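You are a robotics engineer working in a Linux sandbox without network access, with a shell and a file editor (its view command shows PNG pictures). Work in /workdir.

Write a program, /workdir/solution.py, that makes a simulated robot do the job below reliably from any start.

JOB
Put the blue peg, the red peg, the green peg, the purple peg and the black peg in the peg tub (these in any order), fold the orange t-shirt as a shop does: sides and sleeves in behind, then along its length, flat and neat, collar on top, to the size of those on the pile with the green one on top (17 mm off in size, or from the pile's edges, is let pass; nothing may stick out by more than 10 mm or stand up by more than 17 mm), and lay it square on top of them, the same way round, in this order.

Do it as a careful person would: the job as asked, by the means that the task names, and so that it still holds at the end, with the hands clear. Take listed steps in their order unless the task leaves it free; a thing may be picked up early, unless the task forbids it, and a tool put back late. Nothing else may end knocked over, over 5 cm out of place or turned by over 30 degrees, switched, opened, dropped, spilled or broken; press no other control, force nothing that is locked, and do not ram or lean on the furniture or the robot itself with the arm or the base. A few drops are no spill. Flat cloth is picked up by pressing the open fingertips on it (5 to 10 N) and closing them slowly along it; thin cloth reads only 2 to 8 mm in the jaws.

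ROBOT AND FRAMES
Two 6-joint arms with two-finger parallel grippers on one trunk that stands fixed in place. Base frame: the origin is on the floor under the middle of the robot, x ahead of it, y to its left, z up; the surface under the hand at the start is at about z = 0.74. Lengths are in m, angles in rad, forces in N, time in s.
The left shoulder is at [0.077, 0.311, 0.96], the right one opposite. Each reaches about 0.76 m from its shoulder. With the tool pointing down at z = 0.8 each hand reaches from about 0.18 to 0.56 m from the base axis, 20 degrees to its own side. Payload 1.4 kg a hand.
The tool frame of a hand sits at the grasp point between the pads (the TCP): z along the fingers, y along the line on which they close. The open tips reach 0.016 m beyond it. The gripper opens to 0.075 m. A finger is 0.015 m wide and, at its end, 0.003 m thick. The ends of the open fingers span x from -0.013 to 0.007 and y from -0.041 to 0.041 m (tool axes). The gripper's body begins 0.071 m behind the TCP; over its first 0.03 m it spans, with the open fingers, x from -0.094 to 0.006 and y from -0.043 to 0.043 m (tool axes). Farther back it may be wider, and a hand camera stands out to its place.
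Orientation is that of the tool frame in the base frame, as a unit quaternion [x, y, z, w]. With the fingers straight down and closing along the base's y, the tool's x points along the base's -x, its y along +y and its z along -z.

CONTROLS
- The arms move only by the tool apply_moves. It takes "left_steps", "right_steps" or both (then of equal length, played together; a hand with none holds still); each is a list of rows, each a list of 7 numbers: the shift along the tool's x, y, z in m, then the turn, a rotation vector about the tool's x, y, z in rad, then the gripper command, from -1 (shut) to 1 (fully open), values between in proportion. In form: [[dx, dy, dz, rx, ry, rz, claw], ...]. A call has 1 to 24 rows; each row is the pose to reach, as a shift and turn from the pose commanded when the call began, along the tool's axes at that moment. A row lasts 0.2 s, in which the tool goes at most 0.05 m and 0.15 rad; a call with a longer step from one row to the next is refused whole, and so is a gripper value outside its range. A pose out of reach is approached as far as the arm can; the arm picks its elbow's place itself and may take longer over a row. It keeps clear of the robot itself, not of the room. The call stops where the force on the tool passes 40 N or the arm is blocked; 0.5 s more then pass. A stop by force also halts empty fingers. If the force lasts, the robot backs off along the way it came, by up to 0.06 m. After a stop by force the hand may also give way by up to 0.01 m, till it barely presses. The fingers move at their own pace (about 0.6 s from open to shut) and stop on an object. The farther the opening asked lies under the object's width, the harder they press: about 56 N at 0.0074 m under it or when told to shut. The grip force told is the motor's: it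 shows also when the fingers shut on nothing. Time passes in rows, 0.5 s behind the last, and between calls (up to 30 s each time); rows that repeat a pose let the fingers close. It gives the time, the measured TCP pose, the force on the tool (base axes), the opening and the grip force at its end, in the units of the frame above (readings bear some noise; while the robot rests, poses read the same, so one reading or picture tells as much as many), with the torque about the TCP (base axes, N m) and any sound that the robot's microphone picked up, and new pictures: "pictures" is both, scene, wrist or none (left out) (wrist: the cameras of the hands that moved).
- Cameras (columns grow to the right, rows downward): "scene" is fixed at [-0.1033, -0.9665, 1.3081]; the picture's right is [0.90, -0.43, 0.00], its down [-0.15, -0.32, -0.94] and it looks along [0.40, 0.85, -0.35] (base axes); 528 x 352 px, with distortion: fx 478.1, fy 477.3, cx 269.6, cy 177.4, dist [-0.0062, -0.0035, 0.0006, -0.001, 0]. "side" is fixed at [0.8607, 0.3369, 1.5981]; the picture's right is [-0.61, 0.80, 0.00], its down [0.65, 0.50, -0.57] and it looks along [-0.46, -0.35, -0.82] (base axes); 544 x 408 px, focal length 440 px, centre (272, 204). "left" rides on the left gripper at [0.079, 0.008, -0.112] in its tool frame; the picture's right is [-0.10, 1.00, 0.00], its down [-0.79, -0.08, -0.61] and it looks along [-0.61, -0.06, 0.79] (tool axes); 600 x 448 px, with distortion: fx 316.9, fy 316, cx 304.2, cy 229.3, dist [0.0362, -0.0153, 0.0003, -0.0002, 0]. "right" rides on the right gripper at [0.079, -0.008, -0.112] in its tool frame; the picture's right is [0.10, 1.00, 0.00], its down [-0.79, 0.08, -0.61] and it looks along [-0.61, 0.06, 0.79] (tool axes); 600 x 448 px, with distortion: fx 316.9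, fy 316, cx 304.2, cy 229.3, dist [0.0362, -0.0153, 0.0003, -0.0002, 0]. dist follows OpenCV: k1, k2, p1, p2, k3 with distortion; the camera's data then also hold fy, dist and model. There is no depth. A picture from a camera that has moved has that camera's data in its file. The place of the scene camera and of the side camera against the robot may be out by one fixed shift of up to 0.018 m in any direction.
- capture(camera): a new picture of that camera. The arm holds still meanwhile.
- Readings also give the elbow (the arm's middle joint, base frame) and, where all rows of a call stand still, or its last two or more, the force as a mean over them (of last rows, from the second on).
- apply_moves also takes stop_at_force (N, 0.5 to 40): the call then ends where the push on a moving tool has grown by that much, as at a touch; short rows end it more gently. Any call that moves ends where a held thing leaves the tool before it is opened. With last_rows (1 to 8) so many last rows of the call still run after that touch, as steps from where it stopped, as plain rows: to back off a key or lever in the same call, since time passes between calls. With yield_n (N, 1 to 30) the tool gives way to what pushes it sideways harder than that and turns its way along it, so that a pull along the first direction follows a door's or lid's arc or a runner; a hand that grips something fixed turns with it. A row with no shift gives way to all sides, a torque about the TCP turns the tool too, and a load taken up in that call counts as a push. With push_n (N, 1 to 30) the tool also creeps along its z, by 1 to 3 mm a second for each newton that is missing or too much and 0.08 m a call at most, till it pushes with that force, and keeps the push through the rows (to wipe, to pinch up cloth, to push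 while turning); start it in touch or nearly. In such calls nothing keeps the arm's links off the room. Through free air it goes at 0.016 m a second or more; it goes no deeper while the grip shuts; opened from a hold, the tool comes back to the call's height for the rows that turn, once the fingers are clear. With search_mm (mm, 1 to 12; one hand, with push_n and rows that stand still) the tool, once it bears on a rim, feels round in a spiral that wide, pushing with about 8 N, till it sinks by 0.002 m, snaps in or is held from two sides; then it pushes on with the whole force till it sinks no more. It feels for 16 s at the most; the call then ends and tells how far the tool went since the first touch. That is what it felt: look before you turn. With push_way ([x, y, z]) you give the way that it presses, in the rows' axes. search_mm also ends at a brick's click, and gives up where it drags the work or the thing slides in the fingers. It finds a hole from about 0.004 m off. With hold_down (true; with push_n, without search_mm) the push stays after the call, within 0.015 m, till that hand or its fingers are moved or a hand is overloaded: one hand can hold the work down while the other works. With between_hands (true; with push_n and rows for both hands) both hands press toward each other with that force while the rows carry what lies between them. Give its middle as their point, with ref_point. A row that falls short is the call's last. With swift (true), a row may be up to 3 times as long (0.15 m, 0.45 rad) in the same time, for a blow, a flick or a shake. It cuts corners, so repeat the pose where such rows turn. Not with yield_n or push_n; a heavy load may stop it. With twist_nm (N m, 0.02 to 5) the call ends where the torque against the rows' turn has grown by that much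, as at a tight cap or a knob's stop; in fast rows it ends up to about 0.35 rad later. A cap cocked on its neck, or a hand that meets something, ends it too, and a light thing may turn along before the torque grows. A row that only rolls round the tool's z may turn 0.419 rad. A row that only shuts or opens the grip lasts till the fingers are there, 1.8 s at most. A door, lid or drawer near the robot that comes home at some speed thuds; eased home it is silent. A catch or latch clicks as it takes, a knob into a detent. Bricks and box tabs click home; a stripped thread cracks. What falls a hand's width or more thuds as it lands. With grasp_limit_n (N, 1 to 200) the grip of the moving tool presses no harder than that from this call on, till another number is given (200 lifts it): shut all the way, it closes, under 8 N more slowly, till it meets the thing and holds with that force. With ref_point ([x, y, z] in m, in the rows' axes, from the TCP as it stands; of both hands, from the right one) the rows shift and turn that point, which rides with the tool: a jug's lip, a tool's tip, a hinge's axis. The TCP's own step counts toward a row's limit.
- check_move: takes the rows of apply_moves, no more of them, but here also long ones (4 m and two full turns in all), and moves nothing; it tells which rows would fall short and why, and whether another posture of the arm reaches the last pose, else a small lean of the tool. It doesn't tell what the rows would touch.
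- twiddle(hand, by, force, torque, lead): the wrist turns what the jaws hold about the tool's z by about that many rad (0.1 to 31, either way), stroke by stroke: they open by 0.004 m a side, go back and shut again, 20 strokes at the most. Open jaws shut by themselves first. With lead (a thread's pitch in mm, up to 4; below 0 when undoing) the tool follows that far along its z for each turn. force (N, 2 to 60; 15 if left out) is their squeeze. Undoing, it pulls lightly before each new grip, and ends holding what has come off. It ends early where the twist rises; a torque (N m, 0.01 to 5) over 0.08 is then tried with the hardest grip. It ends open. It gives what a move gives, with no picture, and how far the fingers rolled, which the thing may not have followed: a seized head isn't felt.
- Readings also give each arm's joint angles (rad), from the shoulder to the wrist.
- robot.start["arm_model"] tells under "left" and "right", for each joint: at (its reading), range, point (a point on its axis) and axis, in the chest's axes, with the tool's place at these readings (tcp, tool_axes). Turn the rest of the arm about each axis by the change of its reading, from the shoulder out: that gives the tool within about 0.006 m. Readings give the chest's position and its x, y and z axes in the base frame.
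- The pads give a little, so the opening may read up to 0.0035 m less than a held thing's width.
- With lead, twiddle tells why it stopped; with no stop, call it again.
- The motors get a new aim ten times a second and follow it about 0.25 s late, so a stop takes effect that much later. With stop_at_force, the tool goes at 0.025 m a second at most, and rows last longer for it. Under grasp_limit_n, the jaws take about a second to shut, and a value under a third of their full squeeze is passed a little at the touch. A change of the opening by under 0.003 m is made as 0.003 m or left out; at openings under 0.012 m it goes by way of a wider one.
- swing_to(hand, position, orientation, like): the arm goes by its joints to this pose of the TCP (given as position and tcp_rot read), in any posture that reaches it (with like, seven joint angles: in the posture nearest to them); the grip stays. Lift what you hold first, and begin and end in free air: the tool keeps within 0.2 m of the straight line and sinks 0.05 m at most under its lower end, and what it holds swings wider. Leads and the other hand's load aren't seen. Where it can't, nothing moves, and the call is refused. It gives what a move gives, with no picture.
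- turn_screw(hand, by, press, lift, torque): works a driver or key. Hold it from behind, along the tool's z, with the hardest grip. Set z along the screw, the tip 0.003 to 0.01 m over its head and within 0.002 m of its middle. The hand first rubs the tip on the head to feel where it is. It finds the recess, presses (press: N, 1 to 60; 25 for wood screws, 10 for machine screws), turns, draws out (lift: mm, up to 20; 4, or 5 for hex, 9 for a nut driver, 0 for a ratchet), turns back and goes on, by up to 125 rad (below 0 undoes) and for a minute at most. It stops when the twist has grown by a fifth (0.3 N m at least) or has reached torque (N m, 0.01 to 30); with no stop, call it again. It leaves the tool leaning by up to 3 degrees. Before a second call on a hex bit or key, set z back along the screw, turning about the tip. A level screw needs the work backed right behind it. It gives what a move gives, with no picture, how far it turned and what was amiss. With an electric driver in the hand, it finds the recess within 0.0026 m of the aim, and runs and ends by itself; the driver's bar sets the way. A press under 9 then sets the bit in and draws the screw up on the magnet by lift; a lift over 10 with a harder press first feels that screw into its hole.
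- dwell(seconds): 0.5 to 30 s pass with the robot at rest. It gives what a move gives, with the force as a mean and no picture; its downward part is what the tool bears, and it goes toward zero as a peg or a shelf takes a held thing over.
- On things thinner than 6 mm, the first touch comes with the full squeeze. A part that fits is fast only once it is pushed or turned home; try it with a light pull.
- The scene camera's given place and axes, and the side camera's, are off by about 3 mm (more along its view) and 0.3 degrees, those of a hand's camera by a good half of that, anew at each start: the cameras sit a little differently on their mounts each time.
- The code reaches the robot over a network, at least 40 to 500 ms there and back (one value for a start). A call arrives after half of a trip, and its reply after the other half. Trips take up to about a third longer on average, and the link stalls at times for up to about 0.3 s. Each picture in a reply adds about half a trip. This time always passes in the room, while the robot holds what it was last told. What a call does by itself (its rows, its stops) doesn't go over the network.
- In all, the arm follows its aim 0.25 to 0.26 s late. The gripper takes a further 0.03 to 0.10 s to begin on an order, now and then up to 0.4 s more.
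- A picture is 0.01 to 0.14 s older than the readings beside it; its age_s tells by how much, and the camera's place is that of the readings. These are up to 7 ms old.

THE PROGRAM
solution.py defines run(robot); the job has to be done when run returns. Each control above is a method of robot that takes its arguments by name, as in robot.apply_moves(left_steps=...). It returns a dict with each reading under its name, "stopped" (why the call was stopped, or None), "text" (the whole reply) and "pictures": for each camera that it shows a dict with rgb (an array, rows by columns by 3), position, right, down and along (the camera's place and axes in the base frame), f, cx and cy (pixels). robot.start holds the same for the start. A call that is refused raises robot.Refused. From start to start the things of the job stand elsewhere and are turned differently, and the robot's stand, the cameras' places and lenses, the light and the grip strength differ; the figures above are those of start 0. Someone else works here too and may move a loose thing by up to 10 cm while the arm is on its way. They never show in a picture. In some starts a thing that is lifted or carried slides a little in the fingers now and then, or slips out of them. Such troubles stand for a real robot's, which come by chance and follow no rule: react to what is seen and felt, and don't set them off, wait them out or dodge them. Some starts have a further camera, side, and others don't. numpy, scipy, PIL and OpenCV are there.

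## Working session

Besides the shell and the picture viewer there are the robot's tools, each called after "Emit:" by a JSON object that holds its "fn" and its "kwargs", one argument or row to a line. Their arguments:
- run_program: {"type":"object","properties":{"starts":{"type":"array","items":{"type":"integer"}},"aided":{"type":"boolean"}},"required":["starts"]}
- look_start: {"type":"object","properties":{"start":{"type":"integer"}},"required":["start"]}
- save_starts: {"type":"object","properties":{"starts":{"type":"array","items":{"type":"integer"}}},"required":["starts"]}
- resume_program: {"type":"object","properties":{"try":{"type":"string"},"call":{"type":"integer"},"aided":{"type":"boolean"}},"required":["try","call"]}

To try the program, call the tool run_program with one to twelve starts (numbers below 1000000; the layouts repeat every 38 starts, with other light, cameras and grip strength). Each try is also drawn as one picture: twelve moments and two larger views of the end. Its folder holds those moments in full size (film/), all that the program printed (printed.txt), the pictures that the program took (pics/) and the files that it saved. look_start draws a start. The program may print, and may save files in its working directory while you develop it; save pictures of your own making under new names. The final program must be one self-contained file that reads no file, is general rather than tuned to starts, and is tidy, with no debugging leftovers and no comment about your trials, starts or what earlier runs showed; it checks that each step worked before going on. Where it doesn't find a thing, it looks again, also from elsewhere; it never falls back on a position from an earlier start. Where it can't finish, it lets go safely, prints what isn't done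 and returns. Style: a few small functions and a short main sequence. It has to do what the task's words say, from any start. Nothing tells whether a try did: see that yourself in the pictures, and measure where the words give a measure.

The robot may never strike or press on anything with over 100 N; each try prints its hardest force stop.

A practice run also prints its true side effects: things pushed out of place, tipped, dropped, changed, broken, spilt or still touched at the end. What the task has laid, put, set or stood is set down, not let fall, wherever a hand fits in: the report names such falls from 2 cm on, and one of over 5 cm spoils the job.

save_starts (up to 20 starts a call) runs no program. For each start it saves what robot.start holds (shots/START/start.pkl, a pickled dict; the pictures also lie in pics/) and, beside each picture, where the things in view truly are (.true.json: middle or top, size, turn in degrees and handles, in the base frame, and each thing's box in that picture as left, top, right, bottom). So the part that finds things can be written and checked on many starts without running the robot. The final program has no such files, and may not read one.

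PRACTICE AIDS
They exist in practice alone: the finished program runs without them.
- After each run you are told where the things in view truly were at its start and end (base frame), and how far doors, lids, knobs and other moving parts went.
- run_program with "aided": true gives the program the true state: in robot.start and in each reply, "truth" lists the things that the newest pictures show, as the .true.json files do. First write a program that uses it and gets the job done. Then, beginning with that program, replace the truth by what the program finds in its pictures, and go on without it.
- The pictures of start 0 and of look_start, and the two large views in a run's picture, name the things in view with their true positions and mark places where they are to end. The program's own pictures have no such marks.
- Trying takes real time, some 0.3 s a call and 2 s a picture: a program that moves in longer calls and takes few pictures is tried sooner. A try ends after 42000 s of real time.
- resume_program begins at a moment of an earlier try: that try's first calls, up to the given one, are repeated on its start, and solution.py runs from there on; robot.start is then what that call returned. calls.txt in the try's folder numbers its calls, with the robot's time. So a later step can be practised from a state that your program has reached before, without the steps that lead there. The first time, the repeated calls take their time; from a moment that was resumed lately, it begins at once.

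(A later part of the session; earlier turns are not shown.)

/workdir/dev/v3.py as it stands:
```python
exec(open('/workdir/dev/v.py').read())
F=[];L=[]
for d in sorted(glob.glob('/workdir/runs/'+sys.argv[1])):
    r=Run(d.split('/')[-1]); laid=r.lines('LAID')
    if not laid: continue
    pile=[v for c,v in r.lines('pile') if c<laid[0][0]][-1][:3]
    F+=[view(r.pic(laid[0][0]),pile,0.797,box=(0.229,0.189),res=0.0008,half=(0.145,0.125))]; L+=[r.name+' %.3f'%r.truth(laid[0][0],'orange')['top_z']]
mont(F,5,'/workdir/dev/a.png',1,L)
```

Emit:
{"fn": "run_program", "kwargs": {
  "starts": [190,195,199,201,204,209,216,218,222,224,227,378],
  "aided": true
}}

```text
start 190: the program ran to its end; ended at 667 s after 425 calls; force stops 1, the hardest at 40 N; side effects: none; picture: runs/022_start190/film.png
truly, at the start (base frame, m): blue peg middle [0.342, 0.19, 0.748], turned 8.0 degrees; peg tub top [0.652, 0.103, 0.744], turned 171.0 degrees; red peg middle [0.425, -0.021, 0.748], turned 23.0 degrees; green peg middle [0.295, -0.01, 0.748], turned 1.0 degrees; purple peg middle [0.521, 0.152, 0.748], turned -44.0 degrees; black peg middle [0.412, 0.082, 0.748], turned 53.0 degrees; orange t-shirt middle [0.566, -0.274, 0.742], its own corners (two of the hem, then the upper outer ends) [[0.336, -0.442, 0.742], [0.333, -0.109, 0.742], [0.679, -0.021, 0.743], [0.682, -0.526, 0.743]], the middle of its top edge [0.769, -0.273, 0.742], 100% lying open
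truly, at the end (base frame, m): blue peg middle [0.672, 0.085, 0.752], turned -16.0 degrees; peg tub top [0.657, 0.102, 0.744], turned 172.0 degrees; red peg middle [0.679, 0.113, 0.755], turned 1.0 degrees; green peg middle [0.659, 0.098, 0.77], turned -20.0 degrees; purple peg middle [0.641, 0.13, 0.755], turned 2.0 degrees; black peg middle [0.645, 0.07, 0.755], turned -18.0 degrees; orange t-shirt middle [0.519, -0.68, 0.794], its own corners (two of the hem, then the upper outer ends) [[0.619, -0.645, 0.786], [0.591, -0.732, 0.786], [0.574, -0.628, 0.797], [0.551, -0.741, 0.805]], the middle of its top edge [0.643, -0.699, 0.783], 29% lying open; folded green t-shirt middle [0.533, -0.679, 0.771], turned -100.0 degrees; folded cream t-shirt middle [0.532, -0.681, 0.75], turned -103.0 degrees

start 195: the program ran to its end; ended at 712 s after 382 calls; force stops 0; side effects: none; picture: runs/022_start195/film.png
truly, at the start (base frame, m): blue peg middle [0.315, 0.249, 0.748], turned -11.0 degrees; peg tub top [0.573, 0.256, 0.744], turned 173.0 degrees; red peg middle [0.383, 0.073, 0.748], turned -30.0 degrees; green peg middle [0.311, 0.169, 0.748], turned 10.0 degrees; purple peg middle [0.434, 0.256, 0.748], turned -8.0 degrees; black peg middle [0.504, 0.11, 0.748], turned 38.0 degrees; orange t-shirt middle [0.491, -0.158, 0.742], its own corners (two of the hem, then the upper outer ends) [[0.256, -0.32, 0.742], [0.263, 0.013, 0.742], [0.611, 0.091, 0.743], [0.6, -0.413, 0.743]], the middle of its top edge [0.694, -0.163, 0.742], 100% lying open; peg tub middle [0.573, 0.256, 0.77], turned -97.0 degrees
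truly, at the end (base frame, m): blue peg middle [0.591, 0.237, 0.768], turned -5.0 degrees; peg tub top [0.573, 0.256, 0.744], turned 173.0 degrees; red peg middle [0.578, 0.269, 0.752], turned -6.0 degrees; green peg middle [0.575, 0.237, 0.752], turned -3.0 degrees; purple peg middle [0.583, 0.271, 0.768], turned -6.0 degrees; black peg middle [0.579, 0.258, 0.784], turned -1.0 degrees; orange t-shirt middle [0.386, -0.539, 0.795], its own corners (two of the hem, then the upper outer ends) [[0.489, -0.476, 0.79], [0.506, -0.581, 0.79], [0.423, -0.479, 0.798], [0.415, -0.607, 0.797]], the middle of its top edge [0.492, -0.535, 0.791], 26% lying open; folded green t-shirt middle [0.389, -0.547, 0.771], turned -91.0 degrees; folded cream t-shirt middle [0.388, -0.546, 0.75], turned -94.0 degrees; peg tub middle [0.573, 0.256, 0.77], turned -97.0 degrees
Not done: lay it square on the pile (the shirt measures [0.227 0.196] m and lies up to 0.021 m off the pile's edges).

start 199: the program ran to its end; ended at 866 s after 435 calls; force stops 0; side effects: none; picture: runs/022_start199/film.png
truly, at the start (base frame, m): blue peg middle [0.367, 0.115, 0.748], turned 11.0 degrees; peg tub top [0.677, 0.026, 0.744], turned 151.0 degrees; red peg middle [0.354, 0.045, 0.748], turned -2.0 degrees; green peg middle [0.368, -0.043, 0.748], turned -15.0 degrees; purple peg middle [0.51, 0.109, 0.748], turned 6.0 degrees; black peg middle [0.53, -0.066, 0.748], turned 7.0 degrees; orange t-shirt middle [0.616, -0.334, 0.742], its own corners (two of the hem, then the upper outer ends) [[0.381, -0.496, 0.742], [0.388, -0.163, 0.742], [0.736, -0.085, 0.743], [0.725, -0.589, 0.743]], the middle of its top edge [0.819, -0.339, 0.742], 100% lying open; peg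 tub middle [0.677, 0.026, 0.77], turned -119.0 degrees
truly, at the end (base frame, m): blue peg middle [0.715, 0.038, 0.752], turned -4.0 degrees; peg tub top [0.684, 0.024, 0.744], turned 151.0 degrees; red peg middle [0.67, 0.007, 0.752], turned -34.0 degrees; green peg middle [0.665, 0.009, 0.768], turned -34.0 degrees; purple peg middle [0.69, 0.039, 0.768], turned -26.0 degrees; black peg middle [0.686, 0.024, 0.779], turned -22.0 degrees; orange t-shirt middle [0.554, -0.771, 0.796], its own corners (two of the hem, then the upper outer ends) [[0.617, -0.711, 0.798], [0.643, -0.807, 0.789], [0.589, -0.712, 0.804], [0.611, -0.81, 0.798]], the middle of its top edge [0.667, -0.751, 0.783], 27% lying open

start 201: the program ran to its end; ended at 770 s after 439 calls; force stops 0; side effects: black peg was let fall 2 cm into its place; picture: runs/022_start201/film.png
truly, at the start (base frame, m): blue peg middle [0.394, 0.111, 0.748], turned 40.0 degrees; peg tub top [0.7, 0.05, 0.744], turned 163.0 degrees; red peg middle [0.457, -0.078, 0.748], turned 23.0 degrees; green peg middle [0.351, -0.037, 0.748], turned -4.0 degrees; purple peg middle [0.534, 0.159, 0.748], turned -113.0 degrees; black peg middle [0.395, 0.03, 0.748], turned -24.0 degrees; orange t-shirt middle [0.582, -0.337, 0.742], its own corners (two of the hem, then the upper outer ends) [[0.339, -0.486, 0.742], [0.363, -0.154, 0.742], [0.715, -0.093, 0.743], [0.678, -0.597, 0.743]], the middle of its top edge [0.784, -0.351, 0.742], 100% lying open
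truly, at the end (base frame, m): blue peg middle [0.713, 0.025, 0.752], turned -22.0 degrees; peg tub top [0.706, 0.048, 0.744], turned 163.0 degrees; red peg middle [0.714, 0.016, 0.768], turned -16.0 degrees; green peg middle [0.714, 0.071, 0.768], turned 7.0 degrees; purple peg middle [0.716, 0.042, 0.769], turned 170.0 degrees; black peg middle [0.73, 0.059, 0.752], turned -10.0 degrees; orange t-shirt middle [0.554, -0.792, 0.792], its own corners (two of the hem, then the upper outer ends) [[0.662, -0.743, 0.786], [0.627, -0.896, 0.785], [0.601, -0.744, 0.794], [0.586, -0.847, 0.795]], the middle of its top edge [0.671, -0.825, 0.783], 31% lying open

start 204: the program ran to its end; ended at 599 s after 364 calls; force stops 0; side effects: blue peg was let fall 2 cm into its place; picture: runs/022_start204/film.png
truly, at the start (base frame, m): blue peg middle [0.249, 0.293, 0.748], turned 9.0 degrees; peg tub top [0.584, 0.183, 0.744], turned -172.0 degrees; red peg middle [0.381, 0.076, 0.748], turned -34.0 degrees; green peg middle [0.281, 0.191, 0.748], turned 163.0 degrees; purple peg middle [0.446, 0.272, 0.748], turned -17.0 degrees; black peg middle [0.389, 0.149, 0.748], turned -8.0 degrees; orange t-shirt middle [0.479, -0.184, 0.742], its own corners (two of the hem, then the upper outer ends) [[0.249, -0.352, 0.742], [0.246, -0.019, 0.742], [0.592, 0.069, 0.743], [0.594, -0.435, 0.742]], the middle of its top edge [0.682, -0.183, 0.742], 100% lying open; peg tub middle [0.584, 0.183, 0.77], turned -82.0 degrees
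truly, at the end (base frame, m): blue peg middle [0.594, 0.164, 0.752], turned 0.0 degrees; peg tub top [0.584, 0.183, 0.744], turned -172.0 degrees; red peg middle [0.585, 0.166, 0.768], turned -4.0 degrees; green peg middle [0.58, 0.198, 0.752], turned -171.0 degrees; purple peg middle [0.59, 0.187, 0.784], turned -7.0 degrees; black peg middle [0.586, 0.199, 0.768], turned -1.0 degrees; orange t-shirt middle [0.469, -0.592, 0.793], its own corners (two of the hem, then the upper outer ends) [[0.548, -0.517, 0.79], [0.583, -0.607, 0.788], [0.482, -0.524, 0.791], [0.527, -0.641, 0.797]], the middle of its top edge [0.581, -0.575, 0.783], 27% lying open; folded green t-shirt middle [0.47, -0.58, 0.771], turned -73.0 degrees; folded cream t-shirt middle [0.47, -0.573, 0.75], turned -75.0 degrees; peg tub middle [0.584, 0.183, 0.77], turned -82.0 degrees

start 209: the program ran to its end; ended at 712 s after 436 calls; force stops 0; side effects: blue peg was let fall 2 cm into its place; picture: runs/022_start209/film.png
truly, at the start (base frame, m): blue peg middle [0.431, 0.2, 0.748], turned 21.0 degrees; peg tub top [0.656, 0.11, 0.744], turned 176.0 degrees; red peg middle [0.409, -0.027, 0.748], turned -31.0 degrees; green peg middle [0.301, 0.045, 0.748], turned 25.0 degrees; purple peg middle [0.51, 0.058, 0.748], turned 17.0 degrees; black peg middle [0.407, 0.061, 0.748], turned 105.0 degrees; orange t-shirt middle [0.551, -0.266, 0.742], its own corners (two of the hem, then the upper outer ends) [[0.325, -0.44, 0.742], [0.314, -0.108, 0.742], [0.657, -0.01, 0.743], [0.674, -0.514, 0.743]], the middle of its top edge [0.754, -0.259, 0.742], 100% lying open; peg tub middle [0.656, 0.11, 0.77], turned -94.0 degrees
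truly, at the end (base frame, m): blue peg middle [0.664, 0.095, 0.752], turned -16.0 degrees; peg tub top [0.656, 0.11, 0.744], turned 176.0 degrees; red peg middle [0.65, 0.07, 0.752], turned -13.0 degrees; green peg middle [0.656, 0.113, 0.784], turned -22.0 degrees; purple peg middle [0.653, 0.118, 0.768], turned -3.0 degrees; black peg middle [0.671, 0.126, 0.752], turned -178.0 degrees; orange t-shirt middle [0.553, -0.725, 0.794], its own corners (two of the hem, then the upper outer ends) [[0.64, -0.635, 0.786], [0.658, -0.782, 0.787], [0.58, -0.659, 0.798], [0.6, -0.768, 0.799]], the middle of its top edge [0.666, -0.711, 0.783], 29% lying open

start 216: the program ran to its end; ended at 688 s after 418 calls; force stops 0; side effects: wj peg was dropped, not set down; wj peg was dropped, not set down; green peg was let fall 6 cm into its place; purple peg was let fall 8 cm into its place; picture: runs/022_start216/film.png
truly, at the start (base frame, m): blue peg middle [0.311, 0.212, 0.748], turned 13.0 degrees; peg tub top [0.541, 0.076, 0.744], turned 152.0 degrees; red peg middle [0.362, 0.014, 0.748], turned 2.0 degrees; green peg middle [0.256, -0.035, 0.748], turned 178.0 degrees; purple peg middle [0.324, 0.142, 0.748], turned 18.0 degrees; black peg middle [0.279, 0.072, 0.748], turned -1.0 degrees; orange t-shirt middle [0.445, -0.3, 0.742], its own corners (two of the hem, then the upper outer ends) [[0.214, -0.467, 0.742], [0.213, -0.134, 0.742], [0.559, -0.048, 0.743], [0.558, -0.552, 0.742]], the middle of its top edge [0.648, -0.3, 0.742], 100% lying open; peg tub middle [0.541, 0.076, 0.77], turned -118.0 degrees
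truly, at the end (base frame, m): blue peg middle [0.548, 0.068, 0.771], turned -26.0 degrees; red peg middle [0.544, 0.096, 0.768], turned -21.0 degrees; green peg middle [0.513, 0.055, 0.752], turned 152.0 degrees; purple peg middle [0.549, 0.07, 0.752], turned -16.0 degrees; black peg middle [0.541, 0.114, 0.752], turned -8.0 degrees; orange t-shirt middle [0.44, -0.736, 0.798], its own corners (two of the hem, then the upper outer ends) [[0.557, -0.717, 0.786], [0.538, -0.792, 0.785], [0.462, -0.672, 0.797], [0.45, -0.802, 0.808]], the middle of its top edge [0.538, -0.773, 0.788], 24% lying open; peg tub middle [0.541, 0.077, 0.77], turned -118.0 degrees; folded green t-shirt middle [0.471, -0.742, 0.771], turned -97.0 degrees
Not done: lay it square on the pile (the shirt measures [0.214 0.179] m and lies up to 0.031 m off the pile's edges).

start 218: the program ran to its end; ended at 800 s after 460 calls; force stops 0; side effects: green peg was let fall 3 cm into its place; picture: runs/022_start218/film.png
truly, at the start (base frame, m): blue peg middle [0.313, 0.163, 0.748], turned 19.0 degrees; peg tub top [0.636, 0.053, 0.744], turned -180.0 degrees; red peg middle [0.338, -0.082, 0.748], turned -29.0 degrees; green peg middle [0.278, 0.016, 0.748], turned 32.0 degrees; purple peg middle [0.495, 0.095, 0.748], turned 1.0 degrees; black peg middle [0.385, 0.065, 0.748], turned -16.0 degrees; orange t-shirt middle [0.521, -0.334, 0.742], its own corners (two of the hem, then the upper outer ends) [[0.293, -0.506, 0.742], [0.286, -0.173, 0.742], [0.63, -0.079, 0.743], [0.641, -0.584, 0.743]], the middle of its top edge [0.724, -0.33, 0.742], 100% lying open; peg tub middle [0.636, 0.053, 0.77], turned -90.0 degrees
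truly, at the end (base frame, m): blue peg middle [0.641, 0.054, 0.772], turned -14.0 degrees; peg tub top [0.636, 0.052, 0.744], turned -179.0 degrees; red peg middle [0.637, 0.084, 0.755], turned 9.0 degrees; green peg middle [0.654, 0.031, 0.752], turned 170.0 degrees; purple peg middle [0.657, 0.054, 0.755], turned -13.0 degrees; black peg middle [0.65, 0.023, 0.768], turned -21.0 degrees; orange t-shirt middle [0.377, -0.768, 0.795], its own corners (two of the hem, then the upper outer ends) [[0.46, -0.743, 0.79], [0.431, -0.853, 0.789], [0.43, -0.74, 0.789], [0.429, -0.827, 0.803]], the middle of its top edge [0.486, -0.815, 0.783], 30% lying open; folded green t-shirt middle [0.386, -0.767, 0.771], turned -105.0 degrees; folded cream t-shirt middle [0.386, -0.765, 0.75], turned -108.0 degrees

start 222: the program ran to its end; ended at 625 s after 404 calls; force stops 0; side effects: none; picture: runs/022_start222/film.png
truly, at the start (base frame, m): blue peg middle [0.344, 0.38, 0.748], turned 136.0 degrees; red peg middle [0.319, 0.256, 0.748], turned 11.0 degrees; green peg middle [0.329, 0.129, 0.748], turned 8.0 degrees; purple peg middle [0.336, 0.2, 0.748], turned -3.0 degrees; black peg middle [0.432, 0.205, 0.748], turned 14.0 degrees; orange t-shirt middle [0.487, -0.12, 0.742], its own corners (two of the hem, then the upper outer ends) [[0.256, -0.287, 0.742], [0.255, 0.046, 0.742], [0.601, 0.133, 0.743], [0.602, -0.372, 0.743]], the middle of its top edge [0.69, -0.12, 0.742], 100% lying open; peg tub middle [0.62, 0.234, 0.77], turned -102.0 degrees
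truly, at the end (base frame, m): blue peg middle [0.621, 0.221, 0.752], turned 165.0 degrees; red peg middle [0.631, 0.217, 0.768], turned -5.0 degrees; green peg middle [0.64, 0.244, 0.752], turned -7.0 degrees; purple peg middle [0.627, 0.245, 0.768], turned -8.0 degrees; black peg middle [0.623, 0.232, 0.784], turned -6.0 degrees; orange t-shirt middle [0.472, -0.559, 0.798], its own corners (two of the hem, then the upper outer ends) [[0.569, -0.513, 0.789], [0.538, -0.629, 0.783], [0.509, -0.503, 0.792], [0.522, -0.61, 0.809]], the middle of its top edge [0.584, -0.532, 0.783], 26% lying open; folded green t-shirt middle [0.48, -0.562, 0.771], turned -87.0 degrees; folded cream t-shirt middle [0.48, -0.558, 0.75], turned -90.0 degrees; peg tub middle [0.62, 0.234, 0.77], turned -102.0 degrees

start 224: the program ran to its end; ended at 638 s after 381 calls; force stops 0; side effects: none; picture: runs/022_start224/film.png
truly, at the start (base frame, m): blue peg middle [0.392, 0.362, 0.748], turned 163.0 degrees; peg tub top [0.656, 0.252, 0.744], turned -164.0 degrees; red peg middle [0.362, 0.239, 0.748], turned -3.0 degrees; green peg middle [0.424, 0.159, 0.748], turned -33.0 degrees; purple peg middle [0.52, 0.329, 0.748], turned 134.0 degrees; black peg middle [0.521, 0.175, 0.748], turned 23.0 degrees; orange t-shirt middle [0.585, -0.134, 0.742], its own corners (two of the hem, then the upper outer ends) [[0.342, -0.284, 0.742], [0.366, 0.049, 0.742], [0.718, 0.109, 0.743], [0.681, -0.395, 0.743]], the middle of its top edge [0.787, -0.149, 0.742], 100% lying open; peg tub middle [0.656, 0.252, 0.77], turned -74.0 degrees
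truly, at the end (base frame, m): blue peg middle [0.656, 0.273, 0.752], turned -156.0 degrees; peg tub top [0.656, 0.252, 0.744], turned -164.0 degrees; red peg middle [0.679, 0.238, 0.752], turned 6.0 degrees; green peg middle [0.678, 0.232, 0.768], turned 1.0 degrees; purple peg middle [0.661, 0.271, 0.768], turned -154.0 degrees; black peg middle [0.656, 0.254, 0.784], turned -4.0 degrees; orange t-shirt middle [0.481, -0.49, 0.795], its own corners (two of the hem, then the upper outer ends) [[0.587, -0.45, 0.786], [0.585, -0.531, 0.786], [0.522, -0.429, 0.796], [0.514, -0.555, 0.795]], the middle of its top edge [0.591, -0.498, 0.784], 26% lying open; folded green t-shirt middle [0.496, -0.489, 0.771], turned -90.0 degrees; folded cream t-shirt middle [0.495, -0.486, 0.75], turned -92.0 degrees

start 227: the program ran to its end; ended at 683 s after 446 calls; force stops 0; side effects: none; picture: runs/022_start227/film.png
truly, at the start (base frame, m): blue peg middle [0.293, 0.236, 0.748], turned 0.0 degrees; peg tub top [0.587, 0.158, 0.744], turned 159.0 degrees; red peg middle [0.249, 0.183, 0.748], turned -22.0 degrees; green peg middle [0.342, 0.038, 0.748], turned 32.0 degrees; purple peg middle [0.428, 0.189, 0.748], turned -25.0 degrees; black peg middle [0.436, 0.08, 0.748], turned 8.0 degrees; orange t-shirt middle [0.482, -0.216, 0.742], its own corners (two of the hem, then the upper outer ends) [[0.261, -0.396, 0.742], [0.241, -0.063, 0.742], [0.582, 0.043, 0.743], [0.612, -0.461, 0.743]], the middle of its top edge [0.684, -0.204, 0.742], 100% lying open; peg tub middle [0.587, 0.158, 0.77], turned -111.0 degrees
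truly, at the end (base frame, m): blue peg middle [0.594, 0.176, 0.752], turned -4.0 degrees; red peg middle [0.59, 0.133, 0.752], turned -32.0 degrees; green peg middle [0.586, 0.143, 0.768], turned -14.0 degrees; black peg middle [0.585, 0.158, 0.784], turned -13.0 degrees; orange t-shirt middle [0.464, -0.646, 0.795], its own corners (two of the hem, then the upper outer ends) [[0.566, -0.647, 0.793], [0.53, -0.731, 0.786], [0.539, -0.593, 0.793], [0.481, -0.715, 0.798]], the middle of its top edge [0.578, -0.686, 0.782], 28% lying open; folded green t-shirt middle [0.467, -0.659, 0.771], turned -112.0 degrees; folded cream t-shirt middle [0.467, -0.652, 0.75], turned -115.0 degrees; peg tub middle [0.587, 0.158, 0.77], turned -111.0 degrees

start 378: the program ran to its end; ended at 477 s after 243 calls; force stops 0; side effects: none; picture: runs/022_start378/film.png
truly, at the start (base frame, m): blue peg middle [0.268, 0.271, 0.748], turned 7.0 degrees; red peg middle [0.256, 0.209, 0.748], turned 11.0 degrees; green peg middle [0.277, 0.062, 0.748], turned 23.0 degrees; purple peg middle [0.384, 0.262, 0.748], turned 97.0 degrees; black peg middle [0.346, 0.127, 0.748], turned 17.0 degrees; orange t-shirt middle [0.489, -0.18, 0.742], its own corners (two of the hem, then the upper outer ends) [[0.257, -0.347, 0.742], [0.258, -0.014, 0.742], [0.603, 0.072, 0.743], [0.604, -0.433, 0.743]], the middle of its top edge [0.692, -0.18, 0.742], 100% lying open; peg tub middle [0.602, 0.181, 0.77], turned -129.0 degrees
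truly, at the end (base frame, m): blue peg middle [0.625, 0.167, 0.763], turned 3.0 degrees; peg tub top [0.606, 0.18, 0.744], turned 141.0 degrees; red peg middle [0.617, 0.202, 0.752], turned -16.0 degrees; green peg middle [0.594, 0.16, 0.752], turned 126.0 degrees; purple peg middle [0.604, 0.186, 0.784], turned 177.0 degrees; black peg middle [0.619, 0.194, 0.768], turned 2.0 degrees; orange t-shirt middle [0.481, -0.151, 0.745], its own corners (two of the hem, then the upper outer ends) [[0.269, -0.203, 0.756], [0.251, -0.018, 0.742], [0.598, 0.065, 0.742], [0.592, -0.121, 0.757]], the middle of its top edge [0.679, -0.189, 0.742], 78% lying open; folded green t-shirt middle [0.485, -0.619, 0.771], turned -94.0 degrees; folded cream t-shirt middle [0.484, -0.62, 0.75], turned -97.0 degrees; peg tub middle [0.606, 0.18, 0.77], turned -129.0 degrees
Not done: fold the t-shirt; lay it square on the pile (a side of the shirt would not stay folded in).
```

```bash
cd /workdir; mkdir -p old/022; cp src/* old/022/; for r in runs/022_*; do echo "== $r"; grep -E "STOP|RETRY|ASTRAY|SHORT|LAID|NOT DONE|Trace" $r/dev.txt | cut -c1-170; done; python3 dev/v3.py '022*'
```

```text
== runs/022_start190
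[ 66.8| 166] STOPPED 36 stopped in row 4 (left hand): the force on the tool passed its limit at 40 N (the readings
[176.3| 498] SHORT 103  row 3 (row 3: the arm would meet the robot's body; short by 0.011 m and 0.0 rad)
[516.3|4685] #302 LAID [-0.0009  0.0013] -1.1316 [0.2435 0.189 ]
== runs/022_start195
[ 81.5| 210] SHORT 37  row 2 (row 2: the arm would meet the robot's body; short by 0.004 m and 0.0 rad)
[130.3| 356] SHORT 67  row 2 (row 2: the arm would meet the robot's body; short by 0.004 m and 0.0 rad)
[569.8|5642] #295 LAID [-0.0016  0.0079] 7.7109 [0.2265 0.196 ]
[706.7|6298] #381 NOT DONE ['lay it square on the pile'] the shirt measures [0.227 0.196] m and lies up to 0.021 m off the pile's edges
== runs/022_start199
[441.6|2631] #208 RETRY the shirt could not be pinched
[680.9|6177] #326 LAID [-0.0138  0.006 ] -1.4631 [0.2322 0.1838]
== runs/022_start201
[468.8|3610] STOPPED 249 stopped in row 6 (right hand): the arm was blocked (hand on something outside); the comman
[594.6|5304] #316 LAID [ 0.0007 -0.0002] -1.0334 [0.2376 0.2042]
== runs/022_start204
[505.3|4716] #296 LAID [ 0.0024 -0.0072] -1.5648 [0.2291 0.1945]
== runs/022_start209
[ 68.8| 174] SHORT 35  row 10 (row 10: the arm would meet the robot's body; short by 0.01 m and 0.0 rad)
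[ 70.5| 177] SHORT 37  row 1 (row 1: the arm would meet the robot's body; short by 0.006 m and 0.0 rad)
[182.4| 499] SHORT 105  row 1 (row 1: the arm would meet the robot's body; short by 0.004 m and 0.0 rad)
[315.5|1386] #181 RETRY the shirt could not be pinched
[569.8|5112] #336 LAID [-0.0031  0.0083] -0.4034 [0.2268 0.1991]
== runs/022_start216
[276.8| 980] SHORT 158  row 7 (row 7: the arm would meet the robot's body; short by 0.003 m and 0.0 rad)
[317.7|1459] SHORT 182  row 3 (row 3: the arm would meet the robot's body; short by 0.006 m and 0.017 rad)
[544.0|5275] #312 LAID [-0.0227  0.0045] 0.2012 [0.2135 0.1795]
[683.8|6093] #417 NOT DONE ['lay it square on the pile'] the shirt measures [0.214 0.179] m and lies up to 0.031 m off the pile's edges
== runs/022_start218
[ 66.0| 177] SHORT 31  row 15 (row 15: the arm would meet the robot's body; short by 0.012 m and 0.0 rad)
[576.4|5490] #306 LAID [-0.0009  0.0036] -4.4699 [0.2375 0.2029]
== runs/022_start222
[485.0|4670] #296 LAID [-0.0041  0.008 ] 4.4353 [0.2347 0.1798]
== runs/022_start224
[517.2|5075] #293 LAID [-0.0071 -0.0038] -2.6056 [0.2299 0.1893]
[577.3|5474] #336 ASTRAY [-0.7704 -0.1264  0.2224  4.0397  0.156  -1.232 ]
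== runs/022_start227
[502.0|5043] #303 LAID [-0.0069  0.0087] 3.8381 [0.2391 0.1902]
== runs/022_start378
[255.8| 704] SHORT 123  row 3 (row 3: the arm would meet the robot's body; short by 0.003 m and 0.0 rad)
[303.1|1257] SHORT 146  row 2 (row 2: the arm would meet the robot's body; short by 0.012 m and 0.017 rad)
[305.7|1275] SHORT 148  row 1 (row 1: the arm would meet the robot's body; short by 0.02 m and 0.017 rad)
[308.6|1295] #150 RETRY the shirt could not be pinched
[328.5|1363] SHORT 160  row 2 (row 2: the arm would meet the robot's body; short by 0.011 m and 0.0 rad)
[330.6|1381] SHORT 162  row 1 (row 1: the arm would meet the robot's body; short by 0.019 m and 0.035 rad)
[333.5|1410] #164 RETRY the shirt could not be pinched
[354.2|1467] SHORT 175  row 2 (row 2: the arm would meet the robot's body; short by 0.009 m and 0.017 rad)
[356.8|1487] SHORT 177  row 1 (row 1: the arm would meet the robot's body; short by 0.021 m and 0.035 rad)
[359.7|1505] #179 RETRY the shirt could not be pinched
[381.1|1564] SHORT 190  row 2 (row 2: the arm would meet the robot's body; short by 0.013 m and 0.017 rad)
[383.7|1586] SHORT 192  row 1 (row 1: the arm would meet the robot's body; short by 0.02 m and 0.035 rad)
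[386.6|1608] #194 RETRY the shirt could not be pinched
[407.5|1677] SHORT 205  row 2 (row 2: the arm would meet the robot's body; short by 0.013 m and 0.017 rad)
[409.6|1695] SHORT 207  row 1 (row 1: the arm would meet the robot's body; short by 0.014 m and 0.017 rad)
[412.5|1763] #209 RETRY the shirt could not be pinched
[432.0|1815] SHORT 219  row 1 (row 1: the arm would meet the robot's body; short by 0.009 m and 0.0 rad)
[434.2|1825] SHORT 221  row 1 (row 1: the arm would meet the robot's body; short by 0.018 m and 0.035 rad)
[437.1|1858] #223 RETRY the shirt could not be pinched
[457.6|1906] SHORT 234  row 1 (row 1: the arm would meet the robot's body; short by 0.003 m and 0.0 rad)
[460.3|1912] SHORT 236  row 1 (row 1: the arm would meet the robot's body; short by 0.02 m and 0.017 rad)
[463.2|1925] #238 RETRY the shirt could not be pinched
[472.8|1949] #242 NOT DONE ['fold the t-shirt', 'lay it square on the pile'] a side of the shirt would not stay folded in
```

View /workdir/dev/a.png

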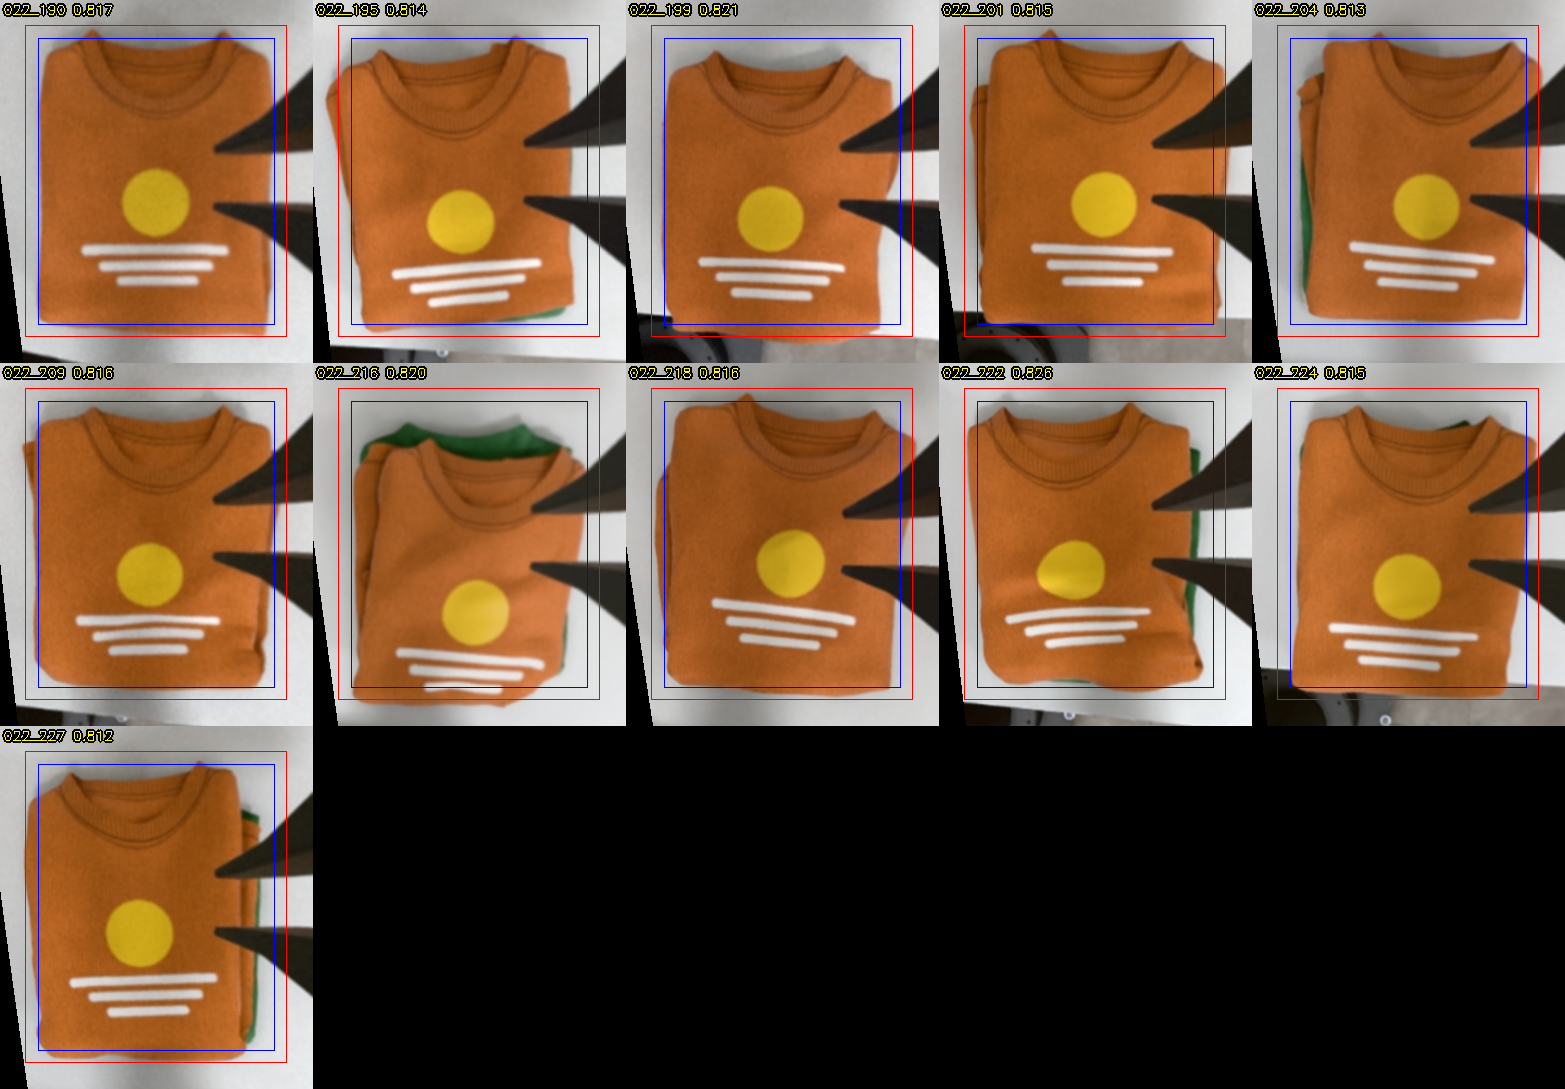

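```bash
cd /workdir; sed -n 1,45p runs/022_start216/dev.txt | cut -c1-200; cat runs/022_start216/printed.txt | head; cat dev/q2.py
```

```text
[  0.0|   0] Wed Dec 30 17:09:31 2026
[ 24.4|  65] #14 found right [ 0.2104 -0.3012 -0.0046] err 0.3848 offs [ 0.0057  0.2039  0.079   3.3147  0.5986 -2.3834] [ 0.0026 -0.0016 -0.0019] [0.     0.     0.0007]
[ 45.4| 117] #25 found left [ 0.2242 -0.3125  0.019 ] err 0.4151 offs [ 0.0596  1.1669 -0.6153 -6.7524  2.1215  0.3292] [-0.0003 -0.0021  0.001 ] [-0.      0.      0.0008]
[ 60.4| 155] #32 green [ 0.2608 -0.039   3.1379] [ 0.2612 -0.0462  3.1122]
[ 68.4| 173] #37 grip err [ 2.  -1.1 -3.4] tilt 5 Fz 4.9 open 0.0209 grip 57.7
[ 72.2| 188] #40 tub [0.5453 0.0742 2.6743] None err [1.2 1.9 7.5] tilt 11 Fz 0.3 open 0.0209 grip 58.0
[ 84.1| 232] #47 down [0.532  0.0598 0.7602] err [-1.4  0.9  1.1] tilt 20 Fz 5.4 open 0.0209 grip 57.4
[ 89.9| 249] #50 black [0.2829 0.0689 3.1346] [0.2804 0.0651 3.1199]
[ 97.2| 268] #54 grip err [ 0.3 -0.6 -2.2] tilt 5 Fz 5.6 open 0.0207 grip 58.1
[100.9| 282] #57 tub [0.5434 0.0762 2.6716] None err [2.1 0.6 3. ] tilt 11 Fz 0.3 open 0.0207 grip 57.4
[113.7| 328] #64 down [0.5483 0.0961 0.7581] err [-6.6  1.  -0.9] tilt 24 Fz 4.9 open 0.0205 grip 58.1
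[119.7| 344] #67 purple [0.3296 0.1394 0.3253] [0.3258 0.1345 0.3378]
[127.5| 362] #71 grip err [-6.9  2.9 -2.2] tilt 19 Fz 9.9 open 0.02 grip 58.3
[131.7| 379] #74 tub [0.5432 0.0768 2.6701] None err [ 1.6 -0.2  4.3] tilt 12 Fz -1.3 open 0.02 grip 58.1
[144.2| 424] #81 down [0.5385 0.0627 0.76  ] err [-6.8  2.4  3.6] tilt 19 Fz 8.4 open 0.02 grip 57.9
[149.2| 441] #84 red [0.3701 0.0091 0.0043] [0.3695 0.0026 0.0588]
[156.4| 459] #88 grip err [-0.8 -1.1  0.8] tilt 20 Fz 4.1 open 0.0205 grip 57.6
[160.1| 473] #91 tub [0.5448 0.0763 2.672 ] None err [5.8 1.2 3.6] tilt 12 Fz -1.1 open 0.0205 grip 57.6
[173.8| 517] #100 down [0.5507 0.0896 0.76  ] err [-0.8  0.8  6.1] tilt 20 Fz 2.6 open 0.0205 grip 57.9
[183.6| 540] #105 blue [0.3357 0.1772 0.1964] [0.3111 0.2047 0.2513]
[185.3| 544] #107 blue [0.3111 0.2047 0.2513] [0.3118 0.2055 0.2518]
[192.8| 560] #111 grip err [-6.1  2.3 -2.1] tilt 19 Fz 10.2 open 0.02 grip 58.7
[197.3| 575] #114 tub [0.5444 0.076  2.663 ] None err [2.6 1.  3.8] tilt 12 Fz -2.2 open 0.02 grip 58.0
[210.6| 624] #123 down [0.5442 0.0763 0.771 ] err [ 8.6 -2.9 12.2] tilt 22 Fz 0.9 open 0.02 grip 58.4
[225.8| 665] #131 pile [ 0.4726 -0.7473 -0.1484] TRUE [0.475, -0.744] -100.0
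[234.0| 687] #135 shirt [ 0.2091 -0.302  -0.0014] [-0.0013 -0.0007  0.0031] top 0.750
[241.8| 706] #138 slide [0.05 0.   0.  ] edge 0.1941 room 0.0441 0.0467 far -0.0976 -0.0531
[250.8| 734] #144 touch err [ 2.4  0.7 -0.2] tilt 10 Fz 8.2 open 0.0748 grip 0.2
[252.7| 776] #145 dragged [ 0.0043 -0.0004 -0.0021] err [-1.9  1.   1.9] tilt 19 Fz 5.0 open 0.0748 grip 0.0
[263.6| 827] #150 shirt [ 0.2546 -0.303  -0.0077] [-0.0046 -0.001  -0.0063] top 0.750
[268.3| 839] #152 corner -1 [0.    0.166] line 0.087 off [0.0081 0.0008]
[272.7| 858] #156 touch err [-5.9  5.5 -0.7] tilt 5 Fz 13.8 open 0.0337 grip 0.1
[274.8| 915] #157 shut err [-3.4  2.5 -0. ] tilt 5 Fz 9.4 open 0.0037 grip 20.2
[276.8| 980] SHORT 158  row 7 (row 7: the arm would meet the robot's body; short by 0.003 m and 0.0 rad)
[278.5|1028] #160 laid err [-4.   1.8 -0.9] tilt 14 Fz -0.8 open 0.0037 grip 19.7
[284.3|1122] #163 corner -1 [0.3444 0.2615] line 0.088 off [-0.0018 -0.0027]
[289.6|1152] #168 touch err [ 1.1 -2.1  0. ] tilt 15 Fz 10.3 open 0.0339 grip 0.0
[291.7|1220] #169 shut err [  2.5 -10.5   2.3] tilt 16 Fz 5.8 open 0.002 grip 57.9
[296.1|1359] #170 laid err [-0.8  1.2 -1.3] tilt 20 Fz 0.8 open 0.0018 grip 57.7
[307.6|1423] #175 shirt [ 0.2515 -0.302  -0.0171] [-0.0031  0.001  -0.0094] top 0.774
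[307.6|1423] #175 slide [0. 0. 0.] edge 0.1941 room 0.0546 0.0546 far -0.0601 -0.0601
[307.6|1423] #175 right edge off [0.0026 0.0031]
[312.4|1435] #177 corner 1 [0.    0.166] line 0.0853 off [ 0.0035 -0.0035]
[317.7|1459] SHORT 182  row 3 (row 3: the arm would meet the robot's body; short by 0.006 m and 0.017 rad)
[318.6|1483] #183 touch err [0.3 0.7 1.2] tilt 5 Fz 4.5 open 0.0343 grip 0.1
Not done: lay it square on the pile (the shirt measures [0.214 0.179] m and lies up to 0.031 m off the pile's edges).
exec(open('/workdir/dev/v.py').read())
for name in sys.argv[1:]:
    r=Run(name); end=r.lines('pile')[0][0]; print(r.name); prev=None
    D={c:v for c,v in r.lines('down') if c<end}; a=r.arms['left']
    for i,(n,kw,x) in enumerate(r.log[:end]):
        if i+1 in D or i in D or i-1 in D:
            T={t['name'].split()[0][:3]:t for t in x.get('truth') or [] if ' peg' in t['name'] and 'tub' not in t['name']}
            print(' ',i+1,n,D.get(i+1,''),'open',x.get('left_opening'),{k:int((t['centre'][2]-TABLE)*1e3) for k,t in T.items()},x.get('text','').split('sound')[-1][:50] if 'sound' in x.get('text','') else '')
```

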